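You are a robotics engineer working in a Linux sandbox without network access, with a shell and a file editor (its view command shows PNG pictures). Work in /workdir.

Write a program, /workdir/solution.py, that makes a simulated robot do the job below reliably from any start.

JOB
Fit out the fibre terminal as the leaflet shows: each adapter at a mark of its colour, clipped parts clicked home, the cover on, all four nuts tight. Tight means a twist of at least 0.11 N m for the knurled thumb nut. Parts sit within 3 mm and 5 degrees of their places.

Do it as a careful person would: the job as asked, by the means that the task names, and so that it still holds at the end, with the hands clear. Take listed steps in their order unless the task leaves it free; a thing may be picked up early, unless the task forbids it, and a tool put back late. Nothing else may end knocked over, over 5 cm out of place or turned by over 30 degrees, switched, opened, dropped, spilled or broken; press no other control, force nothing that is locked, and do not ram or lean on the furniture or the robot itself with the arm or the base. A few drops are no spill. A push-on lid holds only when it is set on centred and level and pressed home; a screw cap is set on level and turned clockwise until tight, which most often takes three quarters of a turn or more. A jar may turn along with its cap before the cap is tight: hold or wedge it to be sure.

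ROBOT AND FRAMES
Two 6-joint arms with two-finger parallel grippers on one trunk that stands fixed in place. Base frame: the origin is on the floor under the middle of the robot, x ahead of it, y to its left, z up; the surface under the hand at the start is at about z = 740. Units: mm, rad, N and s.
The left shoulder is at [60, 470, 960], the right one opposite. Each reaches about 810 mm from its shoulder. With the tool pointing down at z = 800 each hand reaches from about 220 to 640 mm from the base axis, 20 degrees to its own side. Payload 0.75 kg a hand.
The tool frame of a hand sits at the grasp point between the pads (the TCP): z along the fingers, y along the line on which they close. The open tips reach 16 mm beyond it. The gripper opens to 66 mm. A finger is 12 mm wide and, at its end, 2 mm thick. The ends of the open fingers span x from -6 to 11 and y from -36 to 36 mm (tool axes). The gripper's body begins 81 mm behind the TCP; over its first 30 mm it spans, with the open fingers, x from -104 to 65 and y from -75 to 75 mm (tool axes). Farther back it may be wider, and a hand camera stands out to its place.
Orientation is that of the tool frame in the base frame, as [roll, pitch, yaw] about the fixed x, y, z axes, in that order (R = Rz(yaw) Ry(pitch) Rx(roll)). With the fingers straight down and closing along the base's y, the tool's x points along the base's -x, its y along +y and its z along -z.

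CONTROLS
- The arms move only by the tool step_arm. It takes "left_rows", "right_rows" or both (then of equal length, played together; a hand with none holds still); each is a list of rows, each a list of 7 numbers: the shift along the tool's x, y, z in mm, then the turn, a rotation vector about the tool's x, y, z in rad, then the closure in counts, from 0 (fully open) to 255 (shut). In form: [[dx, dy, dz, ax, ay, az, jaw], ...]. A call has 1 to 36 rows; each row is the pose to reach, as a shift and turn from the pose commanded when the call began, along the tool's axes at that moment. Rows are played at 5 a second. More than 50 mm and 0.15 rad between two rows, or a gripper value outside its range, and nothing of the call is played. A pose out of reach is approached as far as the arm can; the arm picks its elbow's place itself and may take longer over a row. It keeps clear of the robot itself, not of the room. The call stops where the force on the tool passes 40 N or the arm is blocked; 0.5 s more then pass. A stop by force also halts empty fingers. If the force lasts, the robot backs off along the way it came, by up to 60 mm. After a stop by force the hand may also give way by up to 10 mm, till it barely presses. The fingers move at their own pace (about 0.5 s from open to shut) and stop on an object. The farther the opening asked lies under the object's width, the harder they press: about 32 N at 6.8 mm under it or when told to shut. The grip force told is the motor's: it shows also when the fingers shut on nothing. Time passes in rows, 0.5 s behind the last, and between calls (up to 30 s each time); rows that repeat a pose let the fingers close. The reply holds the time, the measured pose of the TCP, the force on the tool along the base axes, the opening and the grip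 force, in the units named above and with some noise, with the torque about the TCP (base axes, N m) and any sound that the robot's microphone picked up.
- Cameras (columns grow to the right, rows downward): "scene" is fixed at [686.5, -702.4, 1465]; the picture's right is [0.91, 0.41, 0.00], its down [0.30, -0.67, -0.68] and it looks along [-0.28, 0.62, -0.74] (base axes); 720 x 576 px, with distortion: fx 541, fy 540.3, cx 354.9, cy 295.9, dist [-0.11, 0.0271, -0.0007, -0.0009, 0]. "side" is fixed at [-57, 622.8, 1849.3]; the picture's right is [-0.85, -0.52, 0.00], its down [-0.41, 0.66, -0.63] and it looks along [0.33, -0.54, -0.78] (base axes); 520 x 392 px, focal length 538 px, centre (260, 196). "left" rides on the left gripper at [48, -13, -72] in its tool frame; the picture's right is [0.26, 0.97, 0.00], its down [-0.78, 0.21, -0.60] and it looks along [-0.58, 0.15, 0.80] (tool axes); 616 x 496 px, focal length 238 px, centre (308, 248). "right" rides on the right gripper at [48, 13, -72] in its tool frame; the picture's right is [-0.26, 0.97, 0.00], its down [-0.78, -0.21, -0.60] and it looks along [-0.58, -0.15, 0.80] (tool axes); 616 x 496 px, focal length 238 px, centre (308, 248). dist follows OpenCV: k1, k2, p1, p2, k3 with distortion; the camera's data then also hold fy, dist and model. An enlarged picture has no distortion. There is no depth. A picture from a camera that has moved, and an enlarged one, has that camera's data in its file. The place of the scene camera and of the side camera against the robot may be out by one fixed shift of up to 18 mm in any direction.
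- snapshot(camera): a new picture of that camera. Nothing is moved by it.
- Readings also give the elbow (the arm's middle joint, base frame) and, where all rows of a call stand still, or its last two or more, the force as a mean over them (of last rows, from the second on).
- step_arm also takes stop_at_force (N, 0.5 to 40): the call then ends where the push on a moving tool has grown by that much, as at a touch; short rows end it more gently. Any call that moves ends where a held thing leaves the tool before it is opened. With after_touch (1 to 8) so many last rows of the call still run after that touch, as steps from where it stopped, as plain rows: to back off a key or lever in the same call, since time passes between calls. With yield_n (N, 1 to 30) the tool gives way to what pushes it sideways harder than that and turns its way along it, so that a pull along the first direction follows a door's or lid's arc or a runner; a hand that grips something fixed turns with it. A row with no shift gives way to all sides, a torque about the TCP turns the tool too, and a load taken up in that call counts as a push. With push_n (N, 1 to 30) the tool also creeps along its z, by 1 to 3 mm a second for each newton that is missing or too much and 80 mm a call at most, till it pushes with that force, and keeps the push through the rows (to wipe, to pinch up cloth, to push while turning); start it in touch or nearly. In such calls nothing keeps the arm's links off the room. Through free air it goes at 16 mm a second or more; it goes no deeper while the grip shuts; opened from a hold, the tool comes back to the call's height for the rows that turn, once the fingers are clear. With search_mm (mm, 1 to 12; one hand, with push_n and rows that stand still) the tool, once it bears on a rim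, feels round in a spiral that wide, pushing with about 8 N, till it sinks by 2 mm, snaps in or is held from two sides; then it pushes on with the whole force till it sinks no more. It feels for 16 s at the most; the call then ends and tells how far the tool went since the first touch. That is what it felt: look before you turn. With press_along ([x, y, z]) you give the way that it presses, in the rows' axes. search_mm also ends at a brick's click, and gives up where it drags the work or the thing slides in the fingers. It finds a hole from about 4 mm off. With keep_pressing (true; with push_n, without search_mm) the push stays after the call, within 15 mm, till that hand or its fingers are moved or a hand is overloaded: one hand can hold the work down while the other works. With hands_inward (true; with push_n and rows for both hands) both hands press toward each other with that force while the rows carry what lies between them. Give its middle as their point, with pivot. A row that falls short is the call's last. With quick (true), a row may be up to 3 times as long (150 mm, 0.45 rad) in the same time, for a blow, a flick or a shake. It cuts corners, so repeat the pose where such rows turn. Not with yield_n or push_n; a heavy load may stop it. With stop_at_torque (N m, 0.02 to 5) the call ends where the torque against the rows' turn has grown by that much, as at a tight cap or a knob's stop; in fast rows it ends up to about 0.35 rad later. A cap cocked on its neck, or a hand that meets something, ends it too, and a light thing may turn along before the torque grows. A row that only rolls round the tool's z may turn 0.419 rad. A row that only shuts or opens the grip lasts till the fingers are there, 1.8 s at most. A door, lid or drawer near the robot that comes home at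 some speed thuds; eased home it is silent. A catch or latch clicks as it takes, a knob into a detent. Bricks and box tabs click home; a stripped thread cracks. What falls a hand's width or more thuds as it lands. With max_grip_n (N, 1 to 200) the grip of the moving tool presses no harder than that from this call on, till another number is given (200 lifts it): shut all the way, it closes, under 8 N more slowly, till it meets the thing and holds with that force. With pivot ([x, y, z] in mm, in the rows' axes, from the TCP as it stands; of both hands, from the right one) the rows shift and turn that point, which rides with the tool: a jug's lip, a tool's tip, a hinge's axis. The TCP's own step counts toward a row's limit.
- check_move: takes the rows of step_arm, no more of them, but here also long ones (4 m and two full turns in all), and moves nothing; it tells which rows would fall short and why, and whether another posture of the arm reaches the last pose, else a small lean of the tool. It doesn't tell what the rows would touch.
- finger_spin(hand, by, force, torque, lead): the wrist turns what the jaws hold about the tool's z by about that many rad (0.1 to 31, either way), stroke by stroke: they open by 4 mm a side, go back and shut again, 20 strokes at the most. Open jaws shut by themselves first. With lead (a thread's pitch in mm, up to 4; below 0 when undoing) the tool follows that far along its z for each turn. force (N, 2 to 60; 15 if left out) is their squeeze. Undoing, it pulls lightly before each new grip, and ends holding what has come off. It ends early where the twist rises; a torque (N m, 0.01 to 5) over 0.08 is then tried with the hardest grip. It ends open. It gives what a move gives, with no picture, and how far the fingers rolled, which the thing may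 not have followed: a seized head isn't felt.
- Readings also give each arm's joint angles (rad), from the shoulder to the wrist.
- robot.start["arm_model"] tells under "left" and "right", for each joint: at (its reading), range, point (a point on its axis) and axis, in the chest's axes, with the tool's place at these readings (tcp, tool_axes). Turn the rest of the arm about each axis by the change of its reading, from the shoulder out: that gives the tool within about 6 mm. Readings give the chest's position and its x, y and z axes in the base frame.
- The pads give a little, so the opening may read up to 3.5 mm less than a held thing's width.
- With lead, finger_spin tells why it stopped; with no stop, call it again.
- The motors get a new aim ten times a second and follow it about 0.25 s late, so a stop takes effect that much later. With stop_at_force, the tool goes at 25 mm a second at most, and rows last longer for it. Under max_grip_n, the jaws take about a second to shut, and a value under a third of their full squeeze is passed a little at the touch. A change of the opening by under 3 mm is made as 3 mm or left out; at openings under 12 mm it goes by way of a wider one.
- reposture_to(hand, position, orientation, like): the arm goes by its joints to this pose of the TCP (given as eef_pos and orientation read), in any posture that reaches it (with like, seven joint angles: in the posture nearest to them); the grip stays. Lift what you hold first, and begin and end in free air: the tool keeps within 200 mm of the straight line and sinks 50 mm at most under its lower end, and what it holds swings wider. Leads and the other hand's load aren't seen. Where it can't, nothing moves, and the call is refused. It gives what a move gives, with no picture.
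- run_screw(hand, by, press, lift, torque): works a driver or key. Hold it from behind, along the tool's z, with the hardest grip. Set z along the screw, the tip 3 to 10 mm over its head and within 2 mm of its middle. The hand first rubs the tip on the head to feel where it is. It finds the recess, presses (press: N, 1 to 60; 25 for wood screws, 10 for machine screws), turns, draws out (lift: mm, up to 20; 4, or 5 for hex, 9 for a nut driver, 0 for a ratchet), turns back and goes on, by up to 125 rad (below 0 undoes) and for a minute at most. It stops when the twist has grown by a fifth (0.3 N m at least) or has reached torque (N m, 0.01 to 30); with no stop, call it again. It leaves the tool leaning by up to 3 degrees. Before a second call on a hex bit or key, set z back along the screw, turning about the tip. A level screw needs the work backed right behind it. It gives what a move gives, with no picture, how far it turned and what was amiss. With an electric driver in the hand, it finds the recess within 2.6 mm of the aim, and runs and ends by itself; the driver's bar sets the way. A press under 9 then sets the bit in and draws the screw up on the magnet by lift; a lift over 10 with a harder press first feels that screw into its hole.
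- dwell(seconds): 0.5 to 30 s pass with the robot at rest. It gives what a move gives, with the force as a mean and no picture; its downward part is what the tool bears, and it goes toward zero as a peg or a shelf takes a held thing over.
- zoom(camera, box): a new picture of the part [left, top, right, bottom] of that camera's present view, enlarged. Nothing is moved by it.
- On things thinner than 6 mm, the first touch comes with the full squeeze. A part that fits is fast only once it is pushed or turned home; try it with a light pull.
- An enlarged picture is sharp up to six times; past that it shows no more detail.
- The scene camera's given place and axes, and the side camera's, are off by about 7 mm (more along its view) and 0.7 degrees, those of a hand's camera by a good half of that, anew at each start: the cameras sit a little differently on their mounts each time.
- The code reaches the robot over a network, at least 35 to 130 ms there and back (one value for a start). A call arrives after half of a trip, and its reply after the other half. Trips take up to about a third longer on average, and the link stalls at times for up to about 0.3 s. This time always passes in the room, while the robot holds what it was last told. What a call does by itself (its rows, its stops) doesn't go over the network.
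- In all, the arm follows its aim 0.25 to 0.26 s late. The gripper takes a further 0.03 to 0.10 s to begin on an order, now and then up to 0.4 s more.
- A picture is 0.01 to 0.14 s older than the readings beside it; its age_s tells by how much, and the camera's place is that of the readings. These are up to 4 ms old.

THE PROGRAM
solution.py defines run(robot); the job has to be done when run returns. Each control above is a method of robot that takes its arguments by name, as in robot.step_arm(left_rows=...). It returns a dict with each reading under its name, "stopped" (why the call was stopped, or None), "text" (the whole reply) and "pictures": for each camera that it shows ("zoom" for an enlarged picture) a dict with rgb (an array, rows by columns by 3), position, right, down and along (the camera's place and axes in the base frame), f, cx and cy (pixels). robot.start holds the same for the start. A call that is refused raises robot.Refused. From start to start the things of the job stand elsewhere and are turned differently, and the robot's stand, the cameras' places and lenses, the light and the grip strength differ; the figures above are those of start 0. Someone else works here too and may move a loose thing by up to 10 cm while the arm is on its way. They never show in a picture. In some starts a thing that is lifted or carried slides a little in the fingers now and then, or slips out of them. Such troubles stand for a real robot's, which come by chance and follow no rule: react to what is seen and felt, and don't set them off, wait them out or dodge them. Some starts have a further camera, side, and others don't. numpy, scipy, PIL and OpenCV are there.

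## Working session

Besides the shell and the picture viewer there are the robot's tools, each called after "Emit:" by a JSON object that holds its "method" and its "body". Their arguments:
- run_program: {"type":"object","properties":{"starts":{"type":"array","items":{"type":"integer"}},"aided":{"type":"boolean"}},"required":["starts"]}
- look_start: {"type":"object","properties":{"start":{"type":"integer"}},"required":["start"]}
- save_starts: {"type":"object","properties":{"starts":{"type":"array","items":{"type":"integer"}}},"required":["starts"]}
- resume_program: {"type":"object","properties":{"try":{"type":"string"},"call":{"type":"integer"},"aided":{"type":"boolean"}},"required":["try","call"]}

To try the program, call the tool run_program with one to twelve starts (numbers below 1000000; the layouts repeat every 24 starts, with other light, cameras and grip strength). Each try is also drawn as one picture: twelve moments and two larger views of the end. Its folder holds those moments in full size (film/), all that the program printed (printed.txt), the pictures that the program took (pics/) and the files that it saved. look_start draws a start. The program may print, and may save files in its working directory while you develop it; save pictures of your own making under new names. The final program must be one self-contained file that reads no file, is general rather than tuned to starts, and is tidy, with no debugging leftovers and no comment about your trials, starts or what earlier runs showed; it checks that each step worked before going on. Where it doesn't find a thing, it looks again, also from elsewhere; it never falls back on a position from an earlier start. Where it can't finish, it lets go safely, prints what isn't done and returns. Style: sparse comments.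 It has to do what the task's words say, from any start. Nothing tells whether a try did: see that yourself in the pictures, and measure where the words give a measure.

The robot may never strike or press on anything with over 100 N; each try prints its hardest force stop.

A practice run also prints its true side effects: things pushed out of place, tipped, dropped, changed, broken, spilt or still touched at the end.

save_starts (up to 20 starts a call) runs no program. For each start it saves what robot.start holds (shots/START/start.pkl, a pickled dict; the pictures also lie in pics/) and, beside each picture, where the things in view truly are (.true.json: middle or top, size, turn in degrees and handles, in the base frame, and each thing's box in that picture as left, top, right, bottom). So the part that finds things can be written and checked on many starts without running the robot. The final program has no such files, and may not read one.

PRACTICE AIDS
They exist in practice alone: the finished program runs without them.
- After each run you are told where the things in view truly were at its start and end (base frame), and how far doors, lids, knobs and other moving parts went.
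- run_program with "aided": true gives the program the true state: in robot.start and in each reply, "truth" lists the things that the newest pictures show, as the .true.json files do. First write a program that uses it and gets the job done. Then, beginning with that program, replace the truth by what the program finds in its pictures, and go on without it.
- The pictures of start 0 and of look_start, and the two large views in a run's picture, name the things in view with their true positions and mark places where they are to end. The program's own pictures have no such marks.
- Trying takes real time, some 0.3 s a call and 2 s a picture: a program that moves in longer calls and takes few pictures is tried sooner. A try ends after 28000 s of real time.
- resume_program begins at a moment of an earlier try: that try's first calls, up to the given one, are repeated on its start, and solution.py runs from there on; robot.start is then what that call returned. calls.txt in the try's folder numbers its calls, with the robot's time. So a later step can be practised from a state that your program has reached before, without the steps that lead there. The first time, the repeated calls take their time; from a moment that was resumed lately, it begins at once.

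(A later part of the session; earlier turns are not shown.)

```bash
cd /workdir; cat src/j_hands.py
```

```text
# ---------------------------------------------------------------- moving about, picking up and setting down

def fit_thing(view, shape, T, others, info, stages, reaches=(1.5, 0.8, 0.5), axes=None, enough=0.85):
    """Fits a shape that is expected at T in the base frame; info and stages are along the base's axes or the given ones."""
    F = pose(apply(T, shape.centre), axes)
    own, start = inv(F) @ T, inv(view.camera) @ F

    def edges(C):
        back = inv(view.camera @ C)
        return Edges(view, [(shape, own)], C, [(s, back @ at) for s, at in others], inv(F) @ pose(Z * TABLE), F[2, :3])

    fit = Fit(start, -1)
    for first in range(len(stages)):
        if fit.support < enough:
            C = hunt(edges, start, np.zeros(3), stages[first:], 500)
            fit = max(fit, refine([edges(C)], C, start, info, reaches), key=lambda fit: fit.support)
    fit.world = view.camera @ fit.T @ own
    return fit


ON_TABLE = spread((6, 6, 0.7), (0.4, 0.4, 12))
NEARBY = (((2.5, 2.5, 0.3), (0.1, 0.1, 6), 0.002, 1.5), ((0.8, 0.8, 0.3), (0.1, 0.1, 2), 0.002, 0.6))
ANYHOW = spread(6, 12), ((3, 11, 0.02, 1.6), (1, 3.5, 0.008, 0.7))


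class Bench:
    """What is known of the table, and the arms' ways across it."""

    def __init__(self, robot):
        self.robot = robot
        self.arms = [Arm(robot, "right"), Arm(robot, "left")]
        self.shell, self.loose, self.sites = Part(shell_kind, None), [], []
        self.ground = np.full(MAP_SIZE[::-1], TABLE, np.float32)
        self.ground[:PLATFORM_X] = PLATFORM_TOP
        self.usable = np.zeros(self.ground.shape, np.uint8)
        self.held, self.grasp, self.hand, self.mirages, self.setbacks = None, None, self.arms[0], [], 0

    @property
    def W(self):
        return self.shell.T

    def seated(self):
        return [Part(site.kind, self.W @ site.at) for site in self.sites if site.filled]

    def parts(self, but=None):
        return [part for part in [self.shell] + self.seated() + self.loose if part is not but and part is not self.held]

    def relief(self, but=None, extra=()):
        return Relief(self.ground, self.usable, self.parts(but) + list(extra), 0.7 * max(self.setbacks - 1, 0))

    def around(self, point, but=None, within=70):
        return [(part.kind.shape, part.T) for part in self.parts(but)
                if norm((part.middle - point)[:2]) < within + part.kind.radius]

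    def park(self, arm):
        T = pose((300, 1.15 * arm.chain.shoulder[1], 990), DOWN)
        if norm(arm.tool[:3, 3] - T[:3, 3]) > 25:
            self.go(arm, T)

    def travel(self, arm, T, jaw=None):
        for other in self.arms:
            if other is not arm:
                self.park(other)
        self.hand = arm
        self.go(arm, T, jaw)

    def go(self, arm, T, jaw=None):
        """Up, across and down again, no higher than what lies between demands."""
        relief, start = self.relief(), arm.tool
        load = None if self.held is None else apply(self.grasp, self.held.kind.hull)
        opening = max(arm.opening, jaw or 0)
        lowest = lambda tool: apply(tool, np.vstack([FINGERS, BODY] + ([] if load is None else [load])))[:, 2].min()

        def column(tool, level):
            rise = max(level - lowest(tool), 0)
            qs = arm.chain.ik(np.array([shifted(tool, Z * h) for h in np.linspace(0, rise, int(rise / 22) + 2)]))
            qs[1:, 2] = np.maximum(qs[1:, 2], np.minimum(qs[0, 2], 0.55))
            return list(qs)

        far = norm((T - start)[:2, 3]) > 50
        for level in TABLE + np.array([22, 36, 52, 65, 85, 110, 150, 200])[2 * far:]:
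            up, down = column(start, level), column(T, level)[::-1]
            a, b = up[-1], down[0]
            count = int(np.abs((b - a) * [14, 12, 10, 8, 8, 8]).max()) + 2
            across = np.array([arm.chain.fk(a + (b - a) * s) for s in np.linspace(0, 1, 6 * count)])
            if min(relief.clearance(across, o, load).min() for o in (opening, arm.opening)) > 7:
                break
        s = np.linspace(0, 1, count + 1)[1:]
        across = [a + (b - a) * u for u in 0.5 * s + 0.25 * (1 - np.cos(PI * s))]
        rising = norm(up[-1] - up[0]) > 1e-3
        if rising and jaw is not None and not arm.glide(up[1:], rest=False):
            raise Trouble("the arm was stopped on its way up")
        path = (up[1:] + [a] if rising and jaw is None else []) + across
        if not arm.glide(path + ([b] + down[1:] if norm(down[-1] - b) > 1e-3 else []), jaw):
            raise Trouble("the arm was stopped on its way")

    def sight_part(self, arm, part):
        """Fits a loose part from where the hand is; returns its pose as that arm sees it, or None."""
        view = close_up(arm, part.middle, part.kind.radius + 9)
        if view is None:
            return None
        fit = fit_thing(view, part.kind.shape, part.T, self.around(part.middle, part),
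                        *(ANYHOW if part.perched else (ON_TABLE, NEARBY)))
        LOG(view, fit, "sight " + part.kind.name)
        return fit.world if fit.support > 0.62 and fit.count > 30 else None

    def pick(self, arm, part, grip):
        """Has a last look at the part from just above it and takes it, unless it lies a little differently."""
        kind, planned = part.kind, part.T
        look = nudge(grip.tools, (-7, 0, -45, 0, 0, 0))
        relief = self.relief()
        while relief.clearance(look[None], grip.opening + 8)[0] < 5 and look[2, 3] < 900:
            look = shifted(look, Z * 6)
        self.travel(arm, look, jaw=grip.opening)
        seen = self.sight_part(arm, part)
        if seen is None:
            self.mirages.append(part)
            raise Lost(part)
        if kind.round:
            seen = seen @ turned(Z, -gap(planned, seen)[5])
        part.T = seen if part.perched else levelled(kind, seen)
        change = gap(planned, part.T)
        if norm(change[:3]) > 4 or norm(change[3:]) > 0.14:
            SAY("  differently", change)
            return False
        tool = shifted(part.T @ inv(planned) @ grip.tools, apply(seen, kind.bulk.centre) - part.middle)
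        above = shifted(tool, Z * max(apply(part.T, kind.hull)[:, 2].max() + 8 - apply(tool, Z * TIP)[2], 8))
        way = np.array([arm.chain.fk(q) for q in arm.line(above, 6)])
        if relief.clearance(way, grip.opening).min() < 2:
            self.go(arm, above)
        aim = arm.settle_over(above, [Z * TIP], 1.1, 3)
        drop = (tool - above)[:3, 3]
        free = arm.glide([arm.chain.ik(shifted(aim, drop * s)) for s in (0.4, 0.75, 1)])
        for _ in range(2):
            SAY("  down", (arm.tool - tool)[:3, 3])
            if free and arm.tool[2, 3] > tool[2, 3] + 1:
                drop = drop + np.clip((tool - arm.tool)[:3, 3], -3, 3)
                free = arm.glide([arm.chain.ik(shifted(aim, drop))])
        if not free or arm.tool[2, 3] > tool[2, 3] + 3:
            arm.slide(shifted(above, Z * 15))
            raise Trouble("the fingers did not get round the " + kind.name)
        SAY("pick", kind.name, arm.name, "miss", gap(tool, arm.tool)[:3], "z", seen[2, 3] - part.T[2, 3], "change", change[:3])
        arm.stay(3, jaw=0)
        SAY("  opening", arm.opening, grip.width)
        if not (0.6 * kind.spans.min() < arm.opening if part.perched else -4.5 < arm.opening - grip.width < 3):
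            arm.stay(2, jaw=grip.opening)
            arm.slide(shifted(above, Z * 15))
            self.mirages.append(part)
            raise Lost(part)
        self.held, self.grasp = part, inv(arm.tool) @ shifted(part.T, apply(seen, kind.bulk.centre) - part.middle)
        self.grasp[1, 3] -= apply(self.grasp, kind.pinch if part.T[2, 2] > 0.9 else kind.bulk.centre)[1]
        self.taken_at, arm.load = arm.tool, kind.weight
        return True

    def dropped(self, arm):
        return arm.opening < 0.5 * self.held.kind.spans.min() or "left the tool" in arm.stop

    def check_hold(self, arm):
        if self.dropped(arm):
            raise Trouble("the " + self.held.kind.name + " slipped out of the fingers")

    def let_go(self, arm, rise=30):
        """Opens as wide as there is room, so that no finger catches on the way up."""
        openings = np.minimum(arm.opening + np.array([26, 20, 15, 11, 8]), OPEN)
        clear = self.relief().clearance(np.array([arm.tool] * 5), openings + 4)
        opening = openings[(clear >= min(clear[-1] - 0.3, 4)).argmax()]
        arm.load, self.held = 0.0, None
        arm.play([arm.command(arm.q)] * 4, jaw=opening)
        SAY("  let go", opening, arm.opening, clear)
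        if openings[-1] < arm.opening < opening - 2:
            arm.stay(3, jaw=arm.opening - 4)
        arm.slide(shifted(arm.tool, Z * rise), 10, rest=False)

    def set_down(self, arm, tool):
        self.travel(arm, shifted(tool, Z * 6))
        arm.slide(tool, 3)
        self.check_hold(arm)
        self.let_go(arm)

    def carry(self, part, move):
        if not self.pick(move.arm, part, move.grip):
            return False
        self.set_down(move.arm, move.release)
        part.T, part.perched = levelled(part.kind, move.T), False
        return True


class Lost(Trouble):
    def __init__(self, part):
        super().__init__("the " + part.kind.name + " is not where it should be")
        part.lost = True
```

```bash
cd /workdir; cat src/h_bench.py src/i_plan.py
```

```text
# ---------------------------------------------------------------- the bench

ON_SIDE = [rot(X * PI / 2), rot(-X * PI / 2)]


class Kind:
    """A sort of part: its look, the point where it is pinched, and the axis across which it is held for fitting."""

    def __init__(self, name, shape, count, pinch, across, clicks=True, alike=False, bulk=None, weight=0.0, spans=None, ends=0):
        self.name, self.shape, self.count, self.clicks, self.weight = name, shape, count, clicks, weight
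        self.pinch, self.across, self.round = np.array(pinch, float), across, across is None
        self.alike = alike  # looks much the same upside down
        self.guided = np.array([(-ends, 0, 0), (ends, 0, 0)], float)
        self.bulk = bulk or shape
        self.spans = np.array(spans or shape.size, float)
        self.radius = norm(self.bulk.size) / 2
        lo, hi = self.bulk.centre - self.bulk.size / 2, self.bulk.centre + self.bulk.size / 2
        grid = np.stack(np.meshgrid(*(np.linspace(a, b, int((b - a) / 14) + 2) for a, b in zip(lo, hi))), -1).reshape(-1, 3)
        if not len(self.bulk.lo):
            grid[:, :2] *= np.minimum(hi[0] / np.maximum(norm(grid[:, :2], axis=1, keepdims=True), 1e-6), 1)
        self.hull = grid

    def resting(self, R, x, y):
        """The pose on the table with that orientation and the middle over x, y."""
        middle = R @ self.bulk.centre
        return pose((x - middle[0], y - middle[1], TABLE - (self.hull @ R[2]).min()), R)


COVER_BULK = Shape([(-100, 100, -68, 68, 0, 18, GLASS), (-32, 32, -8, 8, 0, 33.4, WHITE), (-120, 120, -9, 9, 0, 18, WHITE)])
shell_kind = Kind("shell", SHELL, 1, (PINS[0], 20, 10), None, weight=1.5, spans=(12, 12, 99))
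spool = Kind("spool", SPOOL, 2, (0, 0, 14.5), None)
splitter = Kind("splitter", SPLITTER, 1, (0, 0, 10.5), 1, alike=True, ends=28)
blue_adapter, green_adapter = (Kind(name + " adapter", adapter_shape(colour), 3, (0, 0, 5.3), 1, alike=True)
                               for name, colour in (("blue", BLUE), ("green", GREEN)))
grommet = Kind("grommet", GROMMET, 2, (0, 0, 8), 1, alike=True)
clamp = Kind("clamp", CLAMP, 1, (0, 0, 5), 1, clicks=False, alike=True, ends=26)
nut = Kind("nut", NUT, 4, (0, 0, 11), None, clicks=False)
deck = Kind("deck", DECK, 1, (0, 0, 5.5), 1, clicks=False, ends=43)
holder = Kind("holder", HOLDER, 2, (0, 0, 12), 1)
cover = Kind("cover", COVER, 1, (0, 0, 25), 1, clicks=False, bulk=COVER_BULK, weight=1.0, spans=(99, 16, 99), ends=111)
LOOSE = (spool, splitter, blue_adapter, green_adapter, grommet, clamp, nut, deck, holder, cover)


class Part:
    """A perched part lies on or against something, not flat on the table."""

    def __init__(self, kind, T, perched=False):
        self.kind, self.T, self.perched, self.lost = kind, T, perched, False

    @property
    def middle(self):
        return apply(self.T, self.kind.bulk.centre)


class Site:
    """A part's place in the shell; entry is how far above it the part first meets what guides it."""

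    def __init__(self, kind, at, entry):
        self.kind, self.at, self.entry = kind, pose(at), entry
        self.filled, self.tight, self.done, self.turn = False, False, False, 0.0


def leaflet_steps(colours):
    deck_top = 15.65 + 3.6
    return ([Site(spool, (x, -10, 4), 14.3) for x in POSTS] + [Site(splitter, (46, -29, 4), 5.8)]
            + [Site(kind, (x, -63.5, 11.3), 10.7) for kind, x in zip(colours, SLOTS)]
            + [Site(grommet, (x, 66.5, 7.1), 14.9) for x in NOTCHES] + [Site(clamp, (-57, 38, 12), 14)]
            + [Site(nut, (x, 38, 20), 6.0) for x in CLAMP_STUDS] + [Site(deck, (44, 20, 15.65), 10)]
            + [Site(holder, (44 + x, 20, deck_top), 4.8) for x in (-19, 19)] + [Site(cover, (0, 0, 22), 12.6)]
            + [Site(nut, (x, 0, 40), 7.3) for x in COVER_STUDS])


MAP_CORNER, MAP_SIZE = np.array([0.0, -800.0]), (1600, 900)
PLATFORM_X, PLATFORM_TOP = 172, 836


def cells(P):
    """Columns and rows of points in the 1 mm maps."""
    i = np.clip(np.round(P[..., :2] - MAP_CORNER), 0, np.array(MAP_SIZE[::-1]) - 1).astype(np.int32)
    return i[..., ::-1]


def look_up(chart, P):
    i = cells(P)
    return chart[i[..., 1], i[..., 0]]


def disc(radius):
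    return cv2.getStructuringElement(cv2.MORPH_ELLIPSE, (2 * radius + 1,) * 2)


def solids(shape):
    """The corner points of each of a shape's solids."""
    boxes = [np.array([[x, y, z] for x in (a[0], b[0]) for y in (a[1], b[1]) for z in (a[2], b[2])])
             for a, b in zip(shape.lo, shape.hi)]
    ring = np.arange(12) * PI / 6
    return boxes + [np.array([[x + r * np.cos(a), y + r * np.sin(a), z] for a in ring for z in (z0, z1)])
                    for x, y, r, z0, z1, _ in shape.cyl]


class Relief:
    """Heights of all that the hands must keep clear of, and the room left for setting things down.

    whim shuffles the choice among good grips, so that one that has failed is not tried for ever."""

    def __init__(self, ground, usable, parts, whim=0.0):
        heights, self.whim = ground.copy(), whim
        blocks = [apply(part.T, P) for part in parts for P in solids(part.kind.bulk)]
        for P in sorted(blocks, key=lambda P: P[:, 2].max()):
            cv2.fillConvexPoly(heights, cv2.convexHull(cells(P).copy()), float(P[:, 2].max()))
        heights = np.maximum(heights, ground)
        self.fine = cv2.dilate(heights, disc(1))
        self.coarse = cv2.dilate(heights, disc(8)) + 3
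        self.room = cv2.distanceTransform((heights < TABLE + 1).astype(np.uint8), cv2.DIST_L2, 3) * usable

    def clearance(self, tools, opening, held=None):
        """The least height of the hand, and of points that it holds, over the relief, for a stack of tool poses."""
        R, p = np.swapaxes(tools[:, :3, :3], 1, 2), tools[:, None, :3, 3]
        apart = np.sign(FINGERS[:, 1:2]) * tools[:, None, :3, 1] * np.reshape(opening, (-1, 1, 1)) / 2
        body = BODY if held is None else np.vstack([BODY, held])
        return np.minimum(*((P[..., 2] - look_up(chart, P)).min(1)
                            for P, chart in ((FINGERS @ R + p + apart, self.fine), (body @ R + p, self.coarse))))


# ---------------------------------------------------------------- planning grips and moves

def levelled(kind, T):
    """The resting pose on the table that is nearest to T."""
    R = T[:3, :3]
    k = np.abs(R[2]).argmax()
    aside = kind.round and abs(R[2, 2]) < 0.7
    now, up = (R[:, 2], unit(R[:, 2] * [1, 1, 0])) if aside else (R[:, k], Z * np.sign(R[2, k]))
    return kind.resting(rot(unit(np.cross(now, up)) * angle_between(now, up)) @ R, *apply(T, kind.bulk.centre)[:2])


def lies_flat(kind, T, height=2.5, tilt=7):
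    rest = levelled(kind, T)
    return apply(T, kind.bulk.centre)[2] < apply(rest, kind.bulk.centre)[2] + height and norm(gap(T, rest)[3:]) < rad(tilt)


def strain(arm, tools):
    """A cost of reaching tool poses: small in the middle of the arm's range, infinite beyond it."""
    q = arm.chain.ik(tools)
    over = lambda value, width: np.maximum(value / width, 0) ** 2
    cost = (over(1.0 - q[..., 2], 0.4) + over(q[..., 1] - 1.1, 0.12) + over(0.7 - q[..., 4], 0.3)
            + over(q[..., 4] - 1.85, 0.3) + over(np.abs(q[..., 3]) - 0.7, 0.8) + over(np.abs(q[..., 5]) - 1.9, 1.6))
    return np.where(within_reach(q), cost, np.inf)


def poses(p, R):
    T = np.zeros(np.broadcast_shapes(p.shape[:-1], R.shape[:-2]) + (4, 4))
    T[..., :3, :3], T[..., :3, 3], T[..., 3, 3] = R, p, 1
    return T


def combos(*values):
    return [v.ravel() for v in np.meshgrid(*map(np.asarray, values), indexing="ij")]


def cross_ways(kind, T):
    """The level directions across which a part can be gripped: heading, width, and its length the other way."""
    R = T[:3, :3]
    if kind.round and abs(R[2, 2]) > 0.7:
        return [(a, kind.spans[0], 0) for a in np.arange(12) * PI / 12]
    if kind.round:
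        return [(heading(R[:, 2]) + PI / 2, kind.spans[0], 0), (heading(R[:, 2]), kind.spans[2], 0)]
    level = np.argsort(np.abs(R[2]))[:2]
    return [(heading(R[:, i]), kind.spans[i], min(kind.spans[j], 70)) for i, j in (level, level[::-1]) if kind.spans[i] < 58]


class Grips:
    """Tool poses that grip a part, with the jaws' openings, the widths gripped and their costs."""

    def __init__(self, tools, opening, width, tilt, cost):
        self.tools, self.opening, self.width, self.tilt, self.cost = tools, opening, width, tilt, cost

    def __len__(self):
        return len(self.cost)

    def __getitem__(self, i):
        return Grips(self.tools[i], self.opening[i], self.width[i], self.tilt[i], self.cost[i])

    def feasible(self, arm, relief):
        """Those that the arm can take without touching anything, best first."""
        cost = self.cost + strain(arm, self.tools) + relief.whim * CHANCE.random(len(self))
        grips = Grips(self.tools, self.opening, self.width, self.tilt, cost)[np.isfinite(cost)]
        if len(grips):
            clear = relief.clearance(grips.tools, grips.opening)
            roomy = relief.clearance(grips.tools, grips.opening + 5)
            grips.cost = np.where(clear > 0.3, grips.cost + 0.5 * (roomy < 0.3), np.inf)
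        order = np.argsort(grips.cost)
        return grips[order[np.isfinite(grips.cost[order])]]


def grips_on(kind, T, ways, tilts=(0,), rolls=(0,), skews=(0,), shifts=(0,), lifts=(0,), pad=PAD_X):
    """Grips across the given ways: tilted about the closing line, rolled, askew, shifted along the part or higher up."""
    way, side, tilt, roll, skew, shift, lift, gap_each = combos(range(len(ways)), (0, PI), rad(tilts), rad(rolls),
                                                                rad(skews), shifts, lifts, (8, 4.5, 2.5))
    floor, slant = 1.2, np.sqrt(max(1 - np.max(T[2, :3] ** 2), 0)) * kind.spans.min()
    angle, width, length = np.array(ways)[way].T
    R = about(2, angle + side + skew - PI / 2) @ DOWN @ about(1, tilt) @ about(0, roll)
    pinch = apply(T, kind.pinch if T[2, 2] > 0.9 else kind.bulk.centre)
    along = np.c_[-np.sin(angle), np.cos(angle), 0 * angle] * (shift * np.maximum(length - 24, 0) / 2)[:, None]
    tools = poses(pinch + along + lift[:, None] * Z - R @ np.array([pad, 0, TIP - 3.5]), R)
    opening = np.minimum(width / np.cos(skew) + 12 * np.abs(np.tan(skew)) + slant + 2 * gap_each, OPEN)
    lowest = (tools[:, 2, 3] + R[:, 2, 2] * TIP + np.minimum(R[:, 2, 0] * -1.6, R[:, 2, 0] * 8.3)
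              - np.abs(R[:, 2, 1]) * (opening / 2 + 1.4))
    tools[:, 2, 3] += np.maximum(TABLE + floor - lowest, 0)
    top = apply(T, kind.hull)[:, 2].max()
    higher_tip = np.maximum(lowest, TABLE + floor) + np.abs(R[:, 2, 1]) * (opening + width) / 2
    cost = ((tilt / 0.55) ** 2 + (roll / 0.2) ** 2 + (skew / 0.25) ** 2 + np.abs(shift) + 2.5 / gap_each
            + 0.01 * width + lift / 2.5)
    keep = (higher_tip < top - 2) & ((length > 24) | (shift == 0))
    return Grips(tools, opening, width, tilt, cost)[keep]


def fitting_grips(kind, T):
    """The upright grips with which a part goes into the shell."""
    ways = cross_ways(kind, T) if kind.round else [(heading(T[:3, kind.across]), kind.spans[kind.across], 0)]
    return grips_on(kind, T, ways, pad=1.0 if kind is nut else PAD_X)


def carrying_grips(kind, T):
    if kind in (shell_kind, cover):
        return grips_on(kind, T, cross_ways(kind, T), tilts=(0, 8, -8, 16, -16, 24, -24))
    crooked = {} if kind.round else dict(rolls=(0, 12, -12), skews=(0, 18, -18), shifts=(0, 1, -1))
    if not lies_flat(kind, T):
        return grips_on(kind, T, cross_ways(kind, T), (0, 14, -14, 28, -28, -40), lifts=(0, 2.5, 5), **crooked)
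    return grips_on(kind, T, cross_ways(kind, T), (0, 12, -12, 24, -24, 33, -33, 40, -40, -45, -49), **crooked)


def site_tools(site, W):
    """The tool poses in which a part can be held when it sits at its site."""
    kind, T = site.kind, W @ site.at
    ways = [(heading(T[:3, 1]), kind.spans[1], 0)]
    if kind is nut:
        ways = [(heading(T[:3, 1]) + a, kind.spans[1], 0) for a in np.arange(4) * PI / 4]
    return grips_on(kind, T, ways).tools[::3]


def fitters(arms, site, W, limits=(1.3, 3.0)):
    """The arms that reach a site with ease, or else those that just do."""
    efforts = [strain(arm, site_tools(site, W)).min() for arm in arms]
    limit = next((limit for limit in limits if min(efforts) < limit), 0)
    return [arm for arm, effort in zip(arms, efforts) if effort < limit]


class Move:
    """Picking a part up and setting it down elsewhere, where it comes to rest at T."""

    def __init__(self, arm, grip, release, T, cost):
        self.arm, self.grip, self.release, self.T, self.cost = arm, grip, release, T, cost


SPOTS = np.stack(combos(np.arange(200, 640, 12.0), np.arange(-520, 420, 12.0)), -1)
RESIDUE = rad(14)


def set_downs(arm, kind, grips, T, after, relief, wish, limit):
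    """Moves with one of the grips that leave the part turned by after (one rotation for each grip), or that about z."""
    spots = SPOTS[(look_up(relief.room, SPOTS) > kind.bulk.size.min() / 2 + 6) & np.isfinite(wish(SPOTS))]
    rng, found = np.random.default_rng(len(spots) + int(10 * relief.whim)), []
    for k in range(len(grips) if len(spots) else 0):
        grip, (tipped, settled) = grips[k], after(grips[k])
        spot, yaw = spots[rng.integers(len(spots), size=1500)], rng.uniform(-PI, PI, 1500)
        turn = poses(np.c_[spot, 0 * yaw], about(2, yaw))
        rest = kind.resting(settled @ T[:3, :3], 0, 0)
        tools = turn @ kind.resting(tipped @ T[:3, :3], 0, 0) @ inv(T) @ grip.tools
        tools[:, 2, 3] += 0.5
        cost = grip.cost + strain(arm, tools) + wish(spot) + 0.1 * np.abs(yaw) + norm(spot - T[:2, 3], axis=1) / 600
        cost += relief.whim * rng.random(1500)
        best = np.argsort(cost)[:min(np.isfinite(cost).sum(), 400)]
        if len(best):
            foot = apply(rest, kind.hull) @ np.swapaxes(turn[best, :3, :3], 1, 2) + turn[best, None, :3, 3]
            room = look_up(relief.room, foot).min(1)
            free = (room > 6) & (relief.clearance(tools[best], grip.width + 12) > 0.3)
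            total = np.where(free, cost[best] + 2 * np.maximum(1 - room / 24, 0), np.inf)
            found += [Move(arm, grip, tools[best[i]], turn[best[i]] @ rest, total[i])
                      for i in np.argsort(total)[:limit] if free[i]]
    return found


def varied(grips, count):
    """The best grips that differ in their leaning."""
    chosen = []
    for k, tool in enumerate(grips.tools):
        if len(chosen) < count and all(np.abs(tool[:3, :3] - grips.tools[j, :3, :3]).max() > 0.19 for j in chosen):
            chosen.append(k)
    return grips[np.array(chosen, int)]


def carries(arm, kind, T, around, without, wish, limit=2):
    grips = varied(carrying_grips(kind, T).feasible(arm, around), 12)
    return set_downs(arm, kind, grips, T, lambda grip: (np.eye(3), np.eye(3)), without, wish, limit)


def tippings(arm, kind, T, around, without, wish, limit=2):
    """Moves that tip a part over by a quarter turn towards standing; it drops the last bit by itself."""
    top = T[:3, 2]
    ways = [way for way in cross_ways(kind, T) if abs(np.cos(way[0]) * top[0] + np.sin(way[0]) * top[1]) < 0.3 and way[2] < 30]
    if abs(top[2]) > 0.7 and not kind.round:
        ways = ways[:1] if len(ways) < 2 else [max(ways, key=lambda way: abs(np.cos(way[0] - heading(T[:3, 0]))))]
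    if not ways:
        return []
    grips = grips_on(kind, T, ways, tilts=(-38, -43, -47, 30, 35), skews=(0,))
    if abs(top[2]) < 0.7:
        grips = grips[grips.tools[:, :3, 2] @ top < 0]

    def after(grip):
        axis = -np.sign(grip.tilt) * grip.tools[:3, 1]
        return rot(axis * (PI / 2 - RESIDUE)), rot(axis * PI / 2)

    return set_downs(arm, kind, varied(grips.feasible(arm, around), 4), T, after, without, wish, limit)


def near_shoulders(arms, avoid=None):
    """A wish for spots that are well within the reach of one of these arms."""
    def wish(spots):
        r = np.min([norm(spots - arm.chain.shoulder[:2], axis=1) for arm in arms], 0)
        cost = (np.maximum(r - 480, 0) / 90) ** 2 + (np.maximum(270 - spots[:, 0], 0) / 50) ** 2
        return cost if avoid is None else np.where(avoid(spots), np.inf, cost)
    return wish


class Planner:
    """Finds the few moves that bring a part upright to where a fitting arm can take it."""

    def __init__(self, arms, relief_with, kind):
        self.arms, self.relief_with, self.kind = arms, relief_with, kind
        self.without = relief_with(None)

    def take(self, T, takers):
        """The best arm and grip for fitting the part that lies at T, if any."""
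        if T[2, 2] < 0.9:
            return None
        around = self.relief_with(T)
        options = [(arm, fitting_grips(self.kind, T).feasible(arm, around)) for arm in takers]
        options = [(arm, grips[0]) for arm, grips in options if len(grips)]
        return min(options, key=lambda option: option[1].cost, default=None)

    def moves(self, T, takers, tip):
        around, wish = self.relief_with(T), near_shoulders(takers)
        found = [move for arm in self.arms
                 for move in (tippings if tip else carries)(arm, self.kind, T, around, self.without, wish)]
        return sorted(found, key=lambda move: move.cost)

    def route(self, T, takers, depth):
        """A list of that many moves after which the part can be taken, or None."""
        if depth == 0:
            return [] if self.take(T, takers) else None
        quarters = 0 if T[2, 2] > 0.9 else 1 if abs(T[2, 2]) < 0.7 else 2
        options = self.moves(T, takers if depth == 1 else self.arms, True)[:6] if 0 < quarters <= depth else []
        if quarters < depth:
            options += self.moves(T, takers, False)[:(12, 8, 4, 3)[depth - 1]]
        for move in options:
            rest = self.route(move.T, takers, depth - 1)
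            if rest is not None:
                return [move] + rest
        return None


def shell_distance(points, spots, yaws):
    """How far points lie outside the shell, for each of its poses."""
    d = points[None, :, :2] - spots[:, None]
    cos, sin = np.cos(yaws)[:, None], np.sin(yaws)[:, None]
    x, y = np.abs(d[..., 0] * cos + d[..., 1] * sin), np.abs(d[..., 1] * cos - d[..., 0] * sin)
    return np.minimum(np.hypot(np.maximum(x - 100, 0), np.maximum(y - 69, 0)), np.hypot(np.maximum(x - 113, 0), y) - 8)


def swept_distance(points, W, spots, yaws):
    """The same along the shell's straight way from W to each pose."""
    yaw = heading(W[:, 0])
    return np.min([shell_distance(points, W[:2, 3] + s * (spots - W[:2, 3]), yaw + s * (yaws - yaw))
                   for s in (0.25, 0.5, 0.75, 1)], 0)


def shell_places(arms, W, sites, parts, usable):
    """Poses to drag the shell to so that every site is in reach, with the parts in the way, easiest first."""
    dx, dy, turn = combos(np.arange(-200, 101, 10.0), np.arange(-200, 201, 10.0), rad(np.arange(-90, 91, 7.5)))
    spots, yaws = W[:2, 3] + np.c_[dx, dy], heading(W[:, 0]) + turn
    place = lambda P: P @ np.swapaxes(about(2, yaws), 1, 2)[..., :2] + spots[:, None]
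    at = place(np.array([site.at[:3, 3] for site in sites]))
    reach = np.min([norm(at - arm.chain.shoulder[:2], axis=2) for arm in arms], 0)
    cost = ((np.maximum(reach.max(1) - 550, 0) / 22) ** 2 + (np.maximum(300 - at[..., 0].min(1), 0) / 40) ** 2
            + np.hypot(dx, dy) / 250 + 0.5 * np.abs(turn) + 0.7 * ((dx != 0) | (dy != 0) | (turn != 0)))
    rim = np.array([(x, y, 0) for x in (-95, 0, 95) for y in (-63, 63)] + [(x, 0, 0) for x in COVER_STUDS])
    good = (reach.max(1) < 582) & (at[..., 0].min(1) > 250) & look_up(usable, place(rim)).all(1)
    for part in parts:
        if part.kind is cover:
            shoulder = min((arm.chain.shoulder for arm in arms), key=lambda p: norm(p - part.middle))
            good &= norm(spots - shoulder[:2], axis=1) < 578
    spots, yaws, cost = spots[good], yaws[good], cost[good]
    moved = (norm(spots - W[:2, 3], axis=1) > 1) | (np.abs(yaws - heading(W[:, 0])) > 0.01)
    blocked = []
    for part in parts:
        foot = np.unique(np.round(apply(part.T, part.kind.hull)[:, :2] / 4) * 4, axis=0)
        blocked.append(moved & (swept_distance(foot, W, spots, yaws).min(1) < 10))
        cost = cost + blocked[-1] * {cover: 8, deck: 1.6}.get(part.kind, 1)
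    return [(flat(*spots[k], TABLE, yaws[k]), [part for part, b in zip(parts, blocked) if b[k]])
            for k in np.argsort(cost)[:200]]
```

```bash
cd /workdir; cat src/a_geom.py src/b_shape.py src/c_models.py src/d_fit.py
```

```text
"""Fits out the fibre terminal in the leaflet's order, guided by edge models of its parts in the hand cameras."""
from itertools import product

import cv2
import numpy as np
from scipy.spatial.transform import Rotation

cv2.setNumThreads(1)

PI = np.pi
X, Y, Z = np.eye(3)
norm = np.linalg.norm
inv = np.linalg.inv
rad = np.radians
CHANCE = np.random.default_rng(0)


def rot(v):
    return cv2.Rodrigues(np.asarray(v, float))[0]


def rotvec(R):
    return Rotation.from_matrix(R).as_rotvec()


def pose(p=(0, 0, 0), R=None):
    T = np.eye(4)
    T[:3, 3] = p
    if R is not None:
        T[:3, :3] = R
    return T


def flat(x, y, z=0.0, yaw=0.0):
    return pose((x, y, z), rot(Z * yaw))


def turned(axis, angle):
    return pose(R=rot(np.asarray(axis) * angle))


def apply(T, P):
    return np.asarray(P, float) @ T[:3, :3].T + T[:3, 3]


def nudge(T, d):
    """T shifted and turned by the six numbers d, along its own axes."""
    return T @ pose(d[:3], rot(d[3:]))


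def gap(A, B):
    """The six numbers that nudge A into B."""
    D = inv(A) @ B
    return np.r_[D[:3, 3], rotvec(D[:3, :3])]


def shifted(T, d):
    return pose(T[:3, 3] + d, T[:3, :3])


def wrap(a, period=2 * PI):
    return (a + period / 2) % period - period / 2


def heading(v):
    return np.arctan2(v[1], v[0])


def unit(v):
    v = np.asarray(v, float)
    return v / np.maximum(norm(v, axis=-1, keepdims=True), 1e-9)


def angle_between(a, b):
    return float(np.arccos(np.clip(unit(a) @ unit(b), -1, 1)))


# ---------------------------------------------------------------- shapes

WHITE, MAT, BLUE, GREEN, YELLOW, RED, ORANGE, BLACK, SLATE, STEEL, HOLE, GLASS, FINGER, MARK, UNKNOWN = range(15)
ALBEDO = np.array([(205, 200, 185), (125, 125, 125), (55, 90, 165), (55, 130, 65), (215, 180, 45), (165, 50, 45),
                   (215, 110, 50), (42, 42, 44), (68, 68, 70), (140, 140, 140), (16, 16, 16), (125, 135, 138),
                   (25, 25, 25), (60, 110, 115), (150, 150, 145)], np.float32)
HUES = (BLUE, GREEN, YELLOW, RED, ORANGE)
VIVID, VAGUE = np.isin(np.arange(15), HUES), np.isin(np.arange(15), (STEEL, GLASS))


class Shape:
    """Boxes (x0, x1, y0, y1, z0, z1, material) and upright cylinders (x, y, radius, z0, z1, material)."""

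    def __init__(self, boxes=(), cyls=()):
        b = np.array(boxes, float).reshape(-1, 7)
        self.lo, self.hi = np.minimum(b[:, 0:6:2], b[:, 1:6:2]), np.maximum(b[:, 0:6:2], b[:, 1:6:2])
        self.cyl = np.array(cyls, float).reshape(-1, 6)
        self.material = np.r_[b[:, 6], self.cyl[:, 5]].astype(int)
        c = self.cyl
        lo = np.vstack([self.lo, np.c_[c[:, :2] - c[:, 2:3], c[:, 3]]]).min(0)
        hi = np.vstack([self.hi, np.c_[c[:, :2] + c[:, 2:3], c[:, 4]]]).max(0)
        self.centre, self.size = (lo + hi) / 2, hi - lo
        self.corners = np.array([[x, y, z] for x in (lo[0], hi[0]) for y in (lo[1], hi[1]) for z in (lo[2], hi[2])])

    def cast(self, eye, rays):
        """Where rays from the eye first hit: ray parameter, surface normal and material."""
        n = len(rays)
        rows = np.arange(n)
        rays = np.where(np.abs(rays) < 1e-7, 1e-7, rays)
        best, normal, material = np.full(n, np.inf), np.zeros((n, 3)), np.full(n, UNKNOWN)
        if len(self.lo):
            near, far = [], []
            for k in range(3):
                a, b = (self.lo[:, k] - eye[k]) / rays[:, k:k + 1], (self.hi[:, k] - eye[k]) / rays[:, k:k + 1]
                near.append(np.minimum(a, b))
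                far.append(np.maximum(a, b))
            t = np.maximum(np.maximum(near[0], near[1]), near[2])
            t[(t > np.minimum(np.minimum(far[0], far[1]), far[2])) | (t < 0)] = np.inf
            i = t.argmin(1)
            best, material = t[rows, i], self.material[i]
            axis = np.argmax([m[rows, i] for m in near], 0)
            normal[rows, axis] = -np.sign(rays[rows, axis])
        if len(self.cyl):
            c = self.cyl
            o = eye[:2] - c[:, :2]
            a = (rays[:, :2] ** 2).sum(1)[:, None]
            b = rays[:, :2] @ o.T
            disc = b * b - a * ((o * o).sum(1) - c[:, 2] ** 2)
            root = np.sqrt(np.maximum(disc, 0))
            z0, z1 = (c[:, 3] - eye[2]) / rays[:, 2:], (c[:, 4] - eye[2]) / rays[:, 2:]
            side, cap = (-b - root) / a, np.minimum(z0, z1)
            t = np.maximum(side, cap)
            t[(disc < 0) | (t > np.minimum((-b + root) / a, np.maximum(z0, z1))) | (t < 0)] = np.inf
            i = t.argmin(1)
            hit = t[rows, i] < best
            i, r = i[hit], rows[hit]
            best[hit], material[hit] = t[r, i], self.material[len(self.lo) + i]
            radial = np.c_[(o[i] + rays[hit, :2] * best[hit, None]) / c[i, 2:3], np.zeros(len(i))]
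            normal[hit] = np.where((cap[r, i] > side[r, i])[:, None], -np.sign(rays[hit, 2:]) * Z, radial)
        return best, normal, np.where(np.isfinite(best), material, UNKNOWN)

    def outline(self, eye, spacing):
        """Points on the edges that face the eye, their tangents, and the solid that each lies on."""
        points, tangents, owner = [], [], []

        def along(length):
            count = int(round(length / spacing))
            return (np.arange(count) + 0.5) / max(count, 1)

        for i, (lo, hi) in enumerate(zip(self.lo, self.hi)):
            for k in range(3):
                s = along(hi[k] - lo[k]) if hi[k] - lo[k] > 0.9 else ()
                a, b = (k + 1) % 3, (k + 2) % 3
                for pa, seen_a in ((lo[a], eye[a] < lo[a]), (hi[a], eye[a] > hi[a])):
                    for pb, seen_b in ((lo[b], eye[b] < lo[b]), (hi[b], eye[b] > hi[b])):
                        decal = (hi[a] - lo[a] < 0.1 and not seen_a) or (hi[b] - lo[b] < 0.1 and not seen_b)
                        if len(s) and (seen_a or seen_b) and not decal:
                            p = np.empty((len(s), 3))
                            p[:, k], p[:, a], p[:, b] = lo[k] + s * (hi[k] - lo[k]), pa, pb
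                            points.append(p)
                            tangents.append(np.tile(np.eye(3)[k], (len(s), 1)))
                            owner += [i] * len(s)
        for i, (x, y, r, z0, z1, _) in enumerate(self.cyl, len(self.lo)):
            a = along(2 * PI * r) * 2 * PI
            for z in (z0, z1) if z1 - z0 > 0.1 else (z1 if eye[2] > z1 else z0,):
                points.append(np.c_[x + r * np.cos(a), y + r * np.sin(a), np.full(len(a), z)])
                tangents.append(np.c_[-np.sin(a), np.cos(a), np.zeros(len(a))])
                owner += [i] * len(a)
            away = np.hypot(eye[0] - x, eye[1] - y)
            s = along(z1 - z0)
            for side in (-1, 1) if away > 1.5 * r and z1 - z0 > 0.9 else ():
                a = np.arctan2(eye[1] - y, eye[0] - x) + side * np.arccos(r / away)
                points.append(np.c_[np.full(len(s), x + r * np.cos(a)), np.full(len(s), y + r * np.sin(a)),
                                    z0 + s * (z1 - z0)])
                tangents.append(np.tile(Z, (len(s), 1)))
                owner += [i] * len(s)
        return np.vstack(points), np.vstack(tangents), np.array(owner, int)


def cast_all(things, eye, rays):
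    best, normal, material = np.full(len(rays), np.inf), np.zeros((len(rays), 3)), np.full(len(rays), UNKNOWN)
    dirs = unit(rays)
    for shape, T in things:
        to = apply(T, shape.centre) - eye
        near = np.flatnonzero(to @ to - (dirs @ to) ** 2 < shape.size @ shape.size / 4 + 1)
        if len(near):
            t, n, m = shape.cast(apply(inv(T), eye), rays[near] @ T[:3, :3])
            hit = t < best[near]
            i = near[hit]
            best[i], normal[i], material[i] = t[hit], n[hit] @ T[:3, :3].T, m[hit]
    return best, normal, material


# ---------------------------------------------------------------- the terminal's parts, origins in the middle of their feet

SLOTS = [29 * (k - 2.5) for k in range(6)]
NOTCHES, POSTS, PINS = (-72, -42), (-70, -26), (1, 87)
CLAMP_STUDS, COVER_STUDS = (-83, -31), (-111, 111)
MARK_Y = -53.5


def both(rows, axis=0):
    """Boxes together with their mirror images."""
    return rows + [r[:2 * axis] + (-r[2 * axis], -r[2 * axis + 1]) + r[2 * axis + 2:] for r in rows]


def painted(rows, material):
    return [r + (material,) for r in rows]


def shell_shape():
    boxes = both([(97, 100, -68, 68, 0, 22), (100, 111, -7.5, 7.5, 0, 20)])
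    boxes += [(-100, 100, -68, 68, 0, 4), (-100, 100, 65, 68, 0, 7.1), (-100, 100, -68, -59, 0, 11.3),
              (-100, -79.85, 65, 68, 0, 22), (-64.15, -49.85, 65, 68, 0, 22), (-34.15, 100, 65, 68, 0, 22),
              (-91, -23, 31, 45, 0, 12), (14.8, 77.2, -38.2, -36.15, 0, 9.8), (14.8, 77.2, -21.85, -19.8, 0, 9.8),
              (14.8, 16.85, -38.2, -19.8, 0, 9.8), (75.15, 77.2, -38.2, -19.8, 0, 9.8)]
    for a, b in zip([None] + SLOTS, SLOTS + [None]):
        for half, y0, y1, top in ((6.85, -68, -65.85, 22), (6.85, -61.15, -59, 22), (10.75, -65.85, -61.15, 19)):
            boxes.append((-100 if a is None else a + half, 100 if b is None else b - half, y0, y1, 0, top))
    marks = [(x - 6, x + 6, MARK_Y - 4, MARK_Y + 4, 4, 4.05, MARK) for x in SLOTS]
    white = ([(x, 0, 7.5, 0, 35) for x in COVER_STUDS] + [(x, -10, 5, 0, 15.5) for x in POSTS]
             + [(x, -10, 3.35, 18.25, 18.3) for x in POSTS] + [(x, 20, 6, 0, 15.65) for x in PINS]
             + [(x, 20, 2.45, 15.65, 25.65) for x in PINS])
    steel = [(x, 0, 2.5, 35, 47.3) for x in COVER_STUDS] + [(x, 38, 2.5, 12, 25.9) for x in CLAMP_STUDS]
    return Shape(painted(boxes, WHITE) + marks, painted(white, WHITE) + painted(steel, STEEL))


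def adapter_shape(colour):
    ports = both(both([(0.75, 5.45, 12.5, 13.65, 2.45, 7.6, WHITE)]), 1)
    return Shape([(-6.45, 6.45, -13.45, 13.45, 0, 10, colour), (-10.45, 10.45, -1.5, 1.5, 0, 10, colour)] + ports)


def deck_shape():
    frame = both([(2.85, 35.15, 12.15, 14.15, 0, 8.4), (5.7, 32.3, 11.3, 12.2, 0, 3.9)], 1)
    frame += [(x, x + 2, -14.15, 14.15, 0, 8.4) for x in (2.85, 33.15)]
    boxes = [(-49.9, 49.9, -26.9, 26.9, 0, 3.6)] + both([(-49.9, 49.9, 24, 26.9, 0, 10.45)], 1) + both(frame)
    return Shape(painted(boxes, SLATE), [(x, 0, 2.85, 3.6, 3.65, STEEL) for x in (-43, 43)])


def cover_shape():
    handle = [(-32, 32, -8, 8, 18, 31.6), (-30.5, 30.5, -6.5, 6.5, 33.3, 33.35)]
    return Shape(painted(handle + both([(99.1, 120, -9, 9, 12.7, 18)]), WHITE),
                 [(x, 0, 3.1, 18, 18.05, HOLE) for x in COVER_STUDS])


HERE = np.eye(4)
SHELL, DECK, COVER = shell_shape(), deck_shape(), cover_shape()
SPOOL = Shape(cyls=[(0, 0, 19.4, 14.4, 16.8, YELLOW), (0, 0, 15.65, 0, 14.4, YELLOW), (0, 0, 5.2, 16.8, 16.85, HOLE)])
NUT = Shape(cyls=[(0, 0, 9.25, 3.8, 13.7, BLACK), (0, 0, 6.2, 0, 3.8, BLACK), (0, 0, 2.8, 13.7, 13.75, HOLE)])
CLAMP = Shape([(-33.8, 33.8, -6.85, 6.85, 0, 7.6, RED)], [(x, 0, 3.05, 7.6, 7.65, HOLE) for x in (-26, 26)])
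GROMMET = Shape(painted(both([(-10.45, 10.45, 2.5, 5.45, 0, 15)], 1) + [(-7.3, 7.3, -2.5, 2.5, 1.2, 15)], BLACK))
HOLDER = Shape(painted([(-13, 13, -11, 11, 0, 10.6)]
                       + [(-13, 13, y - 0.8, y + 0.8, 10.6, 14.7) for y in np.arange(-3, 4) * 3.4], ORANGE))
SPLITTER = Shape([(-27.3, 27.3, -5.35, 5.35, 0.3, 14.4, STEEL)] + both([(24, 28, -6, 6, 1, 13.6, SLATE)]))


# ---------------------------------------------------------------- edge fitting

class View:
    """A picture with its lens; points are given in the camera's frame."""

    def __init__(self, picture):
        self.rgb = np.ascontiguousarray(picture["rgb"][..., :3])
        self.f = float(picture["f"])
        self.c = np.array([picture["cx"], picture["cy"]], float) - 0.5
        self.size = np.array(self.rgb.shape[1::-1])
        self.log = cv2.GaussianBlur(np.log(self.rgb.astype(np.float32) + 12), (0, 0), 0.8)
        self.blind = np.zeros(self.rgb.shape[:2], bool)
        self.slopes = {}

    def slope(self, blur):
        """The gradients of the picture blurred by about so many pixels."""
        blur = 1.15 ** round(np.log(blur) / np.log(1.15))
        if blur not in self.slopes:
            soft = cv2.GaussianBlur(self.log, (0, 0), blur)
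            self.slopes[blur] = [cv2.Sobel(soft, cv2.CV_32F, *k, scale=blur / 4) * ~self.blind[..., None]
                                 for k in ((1, 0), (0, 1))]
        return self.slopes[blur]

    def project(self, P):
        return P[..., :2] / np.maximum(P[..., 2:], 1.0) * self.f + self.c

    def rays(self, uv):
        uv = np.asarray(uv, float)
        return np.concatenate([(uv - self.c) / self.f, np.ones(uv.shape[:-1] + (1,))], -1)

    def shows(self, uv, margin=2):
        inside = ((uv >= margin) & (uv < self.size - 1 - margin)).all(-1)
        i = np.clip(np.round(uv), 0, self.size - 1).astype(int)
        return inside & ~self.blind[i[..., 1], i[..., 0]]

    def sample(self, uv):
        return cv2.remap(self.log, uv.astype(np.float32), None, cv2.INTER_LINEAR, borderMode=cv2.BORDER_REPLICATE)


class Edges:
    """The edges of some things (shape, pose) that a view should show when their common frame stands at T.

    Other things hide them or lie behind them; floor is the table's pose in that frame."""

    def __init__(self, view, things, T, others=(), floor=None, up=Z, pixels=5.0):
        self.view = view
        eye, R = inv(T)[:3, 3], T[:3, :3]
        P, D, owner = [], [], []
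        for k, (shape, at) in enumerate(things):
            depth = max(apply(T @ at, shape.centre)[2], 90)
            p, d, o = shape.outline(apply(inv(at), eye), max(pixels * depth / view.f, 0.35))
            P.append(apply(at, p))
            D.append(d @ at[:3, :3].T)
            owner.append(o + 1000 * k)
        P, D, owner = np.vstack(P), np.vstack(D), np.concatenate(owner)
        C = apply(T, P)
        uv = view.project(C)
        along = (view.project(apply(T, P + 0.1 * D)) - uv) * C[:, 2:] / view.f / 0.1
        keep = (C[:, 2] > 20) & view.shows(uv) & (norm(along, axis=1) > 0.3)
        every = list(things) + list(others)
        keep[keep] = (1 - cast_all(every, eye, P[keep] - eye)[0]) * C[keep, 2] < 0.4
        P, D, C, uv, owner, along = P[keep], D[keep], C[keep], uv[keep], owner[keep], unit(along[keep])
        normal = np.c_[-along[:, 1], along[:, 0]]
        step = np.maximum(0.3 * view.f / C[:, 2:], 0.9)
        sides = []
        for sign in (-1, 1):
            rays = view.rays(uv + sign * step * normal) @ R
            t, n, m = cast_all(every, eye, rays)
            if floor is not None:
                on = ~np.isfinite(t)
                t[on] = (floor[:3, 3] - eye) @ floor[:3, 2] / (rays[on] @ floor[:3, 2])
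                n[on], m[on] = floor[:3, 2], MAT
            sides.append((np.minimum(t, 1e4), n, m, np.log(ALBEDO[m] * (0.72 + 0.28 * (n @ up))[:, None] + 12)))
        (t0, n0, m0, c0), (t1, n1, m1, c1) = sides
        folded, stepped = (n0 * n1).sum(1) < 0.6, np.abs(t0 - t1) > 2.5 + 3 * step[:, 0] * C[:, 2] / view.f
        keep = ((m0 != m1) | folded | stepped) & (m0 != FINGER) & (m1 != FINGER)
        change = c1 - c0
        change -= 0.85 * change.mean(1, keepdims=True) * ((m0 != m1) & (VIVID[m0] | VIVID[m1]))[:, None]
        self.sure = ((m0 != m1) & ~VAGUE[m0] & ~VAGUE[m1] & (norm(change, axis=1) > 0.45))[keep]
        self.P, self.D, self.owner, self.change = P[keep], D[keep], owner[keep], change[keep]
        self.weight = np.where(self.sure, 1.0, 0.5)

    def geometry(self, T):
        """Pixels, normals in the picture, and how the pixels move along these with a nudge of T."""
        v, R = self.view, T[:3, :3]
        C = apply(T, self.P)
        uv = v.project(C)
        along = unit(v.project(C + 0.1 * self.D @ R.T) - uv)
        n = np.c_[-along[:, 1], along[:, 0]]
        g = (np.c_[n, -(n * C[:, :2]).sum(1) / C[:, 2]] * v.f / C[:, 2:]) @ R
        return uv, n, np.c_[g, np.cross(self.P, g)], v.f / C[:, 2]

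    def strength(self, step):
        """How well steps of colour (points, offsets, 3) agree with the expected ones, 0 to 1."""
        want = np.where(norm(self.change, axis=1, keepdims=True) > 0.05, unit(self.change), 0)
        signed, size = (step * want[:, None]).sum(-1), norm(step, axis=-1)
        g = np.where(self.sure[:, None], np.maximum(signed, 0), 0.7 * size + 0.3 * signed)
        return g / (g + np.where(self.sure, 0.10, 0.06)[:, None])

    def search(self, T, reach):
        """Candidates for each edge point, as offsets along its normal within reach (mm), with their strengths."""
        uv, n, J, scale = self.geometry(T)
        half = int(np.clip(np.ceil(reach * np.median(scale)), 3, 40))
        offsets = np.arange(-half - 2, half + 3)
        line = uv[:, None] + offsets[None, :, None] * n[:, None]
        across = np.c_[n[:, 1], -n[:, 0]][:, None] * 1.3
        colour = (self.view.sample(line) + self.view.sample(line + across) + self.view.sample(line - across)) / 3
        s = self.strength(colour[:, 2:] - colour[:, :-2])
        mid, before, after = s[:, 1:-1], s[:, :-2], s[:, 2:]
        peak = np.where((mid >= before) & (mid > after) & (mid > 0.2) & self.view.shows(line[:, 2:-2], 1), mid, 0)
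        fine = offsets[2:-2] + np.clip(0.5 * (before - after) / np.minimum(before - 2 * mid + after, -1e-6), -0.5, 0.5)
        top = np.argsort(-peak, 1)[:, :4]
        return np.take_along_axis(fine, top, 1), np.take_along_axis(peak, top, 1), J, scale


class Fit:
    def __init__(self, T, support=0.0, count=0, info=None):
        self.T, self.support, self.count = T, support, count
        self.info = np.zeros((6, 6)) if info is None else info


def spread(shift, turn):
    """The information matrix of a pose that is known to so many mm and degrees."""
    return np.diag(1 / np.r_[np.broadcast_to(shift, 3), rad(np.broadcast_to(turn, 3))] ** 2)


def refine(edges, T, prior, info, reaches=(2.0, 0.8)):
    """Pulls the edges onto the pictures' own, against a prior pose with that information."""
    edges = [e for e in edges if len(e.P) > 3]
    if not edges:
        return Fit(T)
    weight = np.concatenate([e.weight for e in edges])
    share = 1 / (1 + len(weight) / 60)
    for reach in reaches:
        offset, power, J, scale = (np.concatenate(part) for part in zip(*(e.search(T, reach) for e in edges)))
        noise = np.hypot(0.35, 0.1 * scale)
        d, off_prior, rows = np.zeros(6), gap(prior, T), np.arange(len(J))
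        for width in np.geomspace(0.6 * reach, 0.2 * reach, 7):
            miss = offset - (J @ d)[:, None]
            belief = power ** 2 * np.exp(-0.5 * (miss / np.maximum(width * scale, 1.5 * noise)[:, None]) ** 2)
            best = belief.argmax(1)
            w = weight * belief[rows, best] / (belief[rows, best] + 0.15) / noise ** 2 * share
            H = J.T @ (J * w[:, None])
            d = d + np.linalg.solve(H + info, J.T @ (w * miss[rows, best]) - info @ (off_prior + d))
        T = nudge(T, d)
    met = (power * np.exp(-0.5 * ((offset - (J @ d)[:, None]) / (2 * noise[:, None])) ** 2)).max(1)
    fit = Fit(T, float(np.minimum(met / 0.5, 1) @ weight / weight.sum()), len(weight), H)
    fit.met, fit.miss, fit.edges = met, miss[rows, best], edges  #DEV
    return fit


def scan(edges, poses, blur):
    """How well the edges agree with their picture, blurred by so many pixels, at each of many poses."""
    view = edges.view
    pick = np.linspace(0, len(edges.P) - 1, min(len(edges.P), 260)).astype(int)
    P, D = edges.P[pick], edges.D[pick]
    sure, weight, change = edges.sure[pick], edges.weight[pick], edges.change[pick]
    want = np.where(norm(change, axis=1, keepdims=True) > 0.05, unit(change), 0).astype(np.float32)
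    gx, gy = view.slope(blur)
    scores = []
    for k in range(0, len(poses), 1500):
        Ts = np.asarray(poses[k:k + 1500], np.float32)
        Rt = Ts[:, :3, :3].transpose(0, 2, 1)
        C = P.astype(np.float32) @ Rt + Ts[:, None, :3, 3]
        uv = view.project(C).astype(np.float32)
        t = D.astype(np.float32) @ Rt
        t = t[..., :2] - C[..., :2] / C[..., 2:] * t[..., 2:]
        t /= norm(t, axis=-1, keepdims=True) + 1e-6
        step = (cv2.remap(gy, uv, None, cv2.INTER_LINEAR) * t[..., :1]
                - cv2.remap(gx, uv, None, cv2.INTER_LINEAR) * t[..., 1:])
        signed = np.einsum("pnk,nk->pn", step, want)
        g = np.where(sure, np.maximum(signed, 0), 0.7 * np.sqrt(np.einsum("pnk,pnk->pn", step, step)) + 0.3 * signed)
        scores.append((g / (g + np.where(sure, 0.15, 0.08))) @ weight / weight.sum())
    return np.concatenate(scores)


def hunt(edges_at, T, middle, stages, count=1200):
    """Random search round T in stages of spreads (mm, degrees, share of the distance) and blur (mm)."""
    rng = np.random.default_rng(0)
    for shift, turn, depth, blur in stages:
        edges = edges_at(T)
        if len(edges.P) < 8:
            break
        sight = middle - inv(T)[:3, 3]
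        for share in (1.0, 0.5):
            R = Rotation.from_rotvec(rng.normal(size=(count, 3)) * rad(turn) * share).as_matrix()
            moves = np.tile(HERE, (count + 1, 1, 1))
            moves[1:, :3, :3] = R
            moves[1:, :3, 3] = middle - R @ middle + share * (rng.normal(size=(count, 3)) * shift
                                                             + rng.normal(size=(count, 1)) * depth * sight)
            T = (T @ moves)[scan(edges, T @ moves, max(blur * edges.view.f / norm(sight), 0.8)).argmax()]
    return T
```

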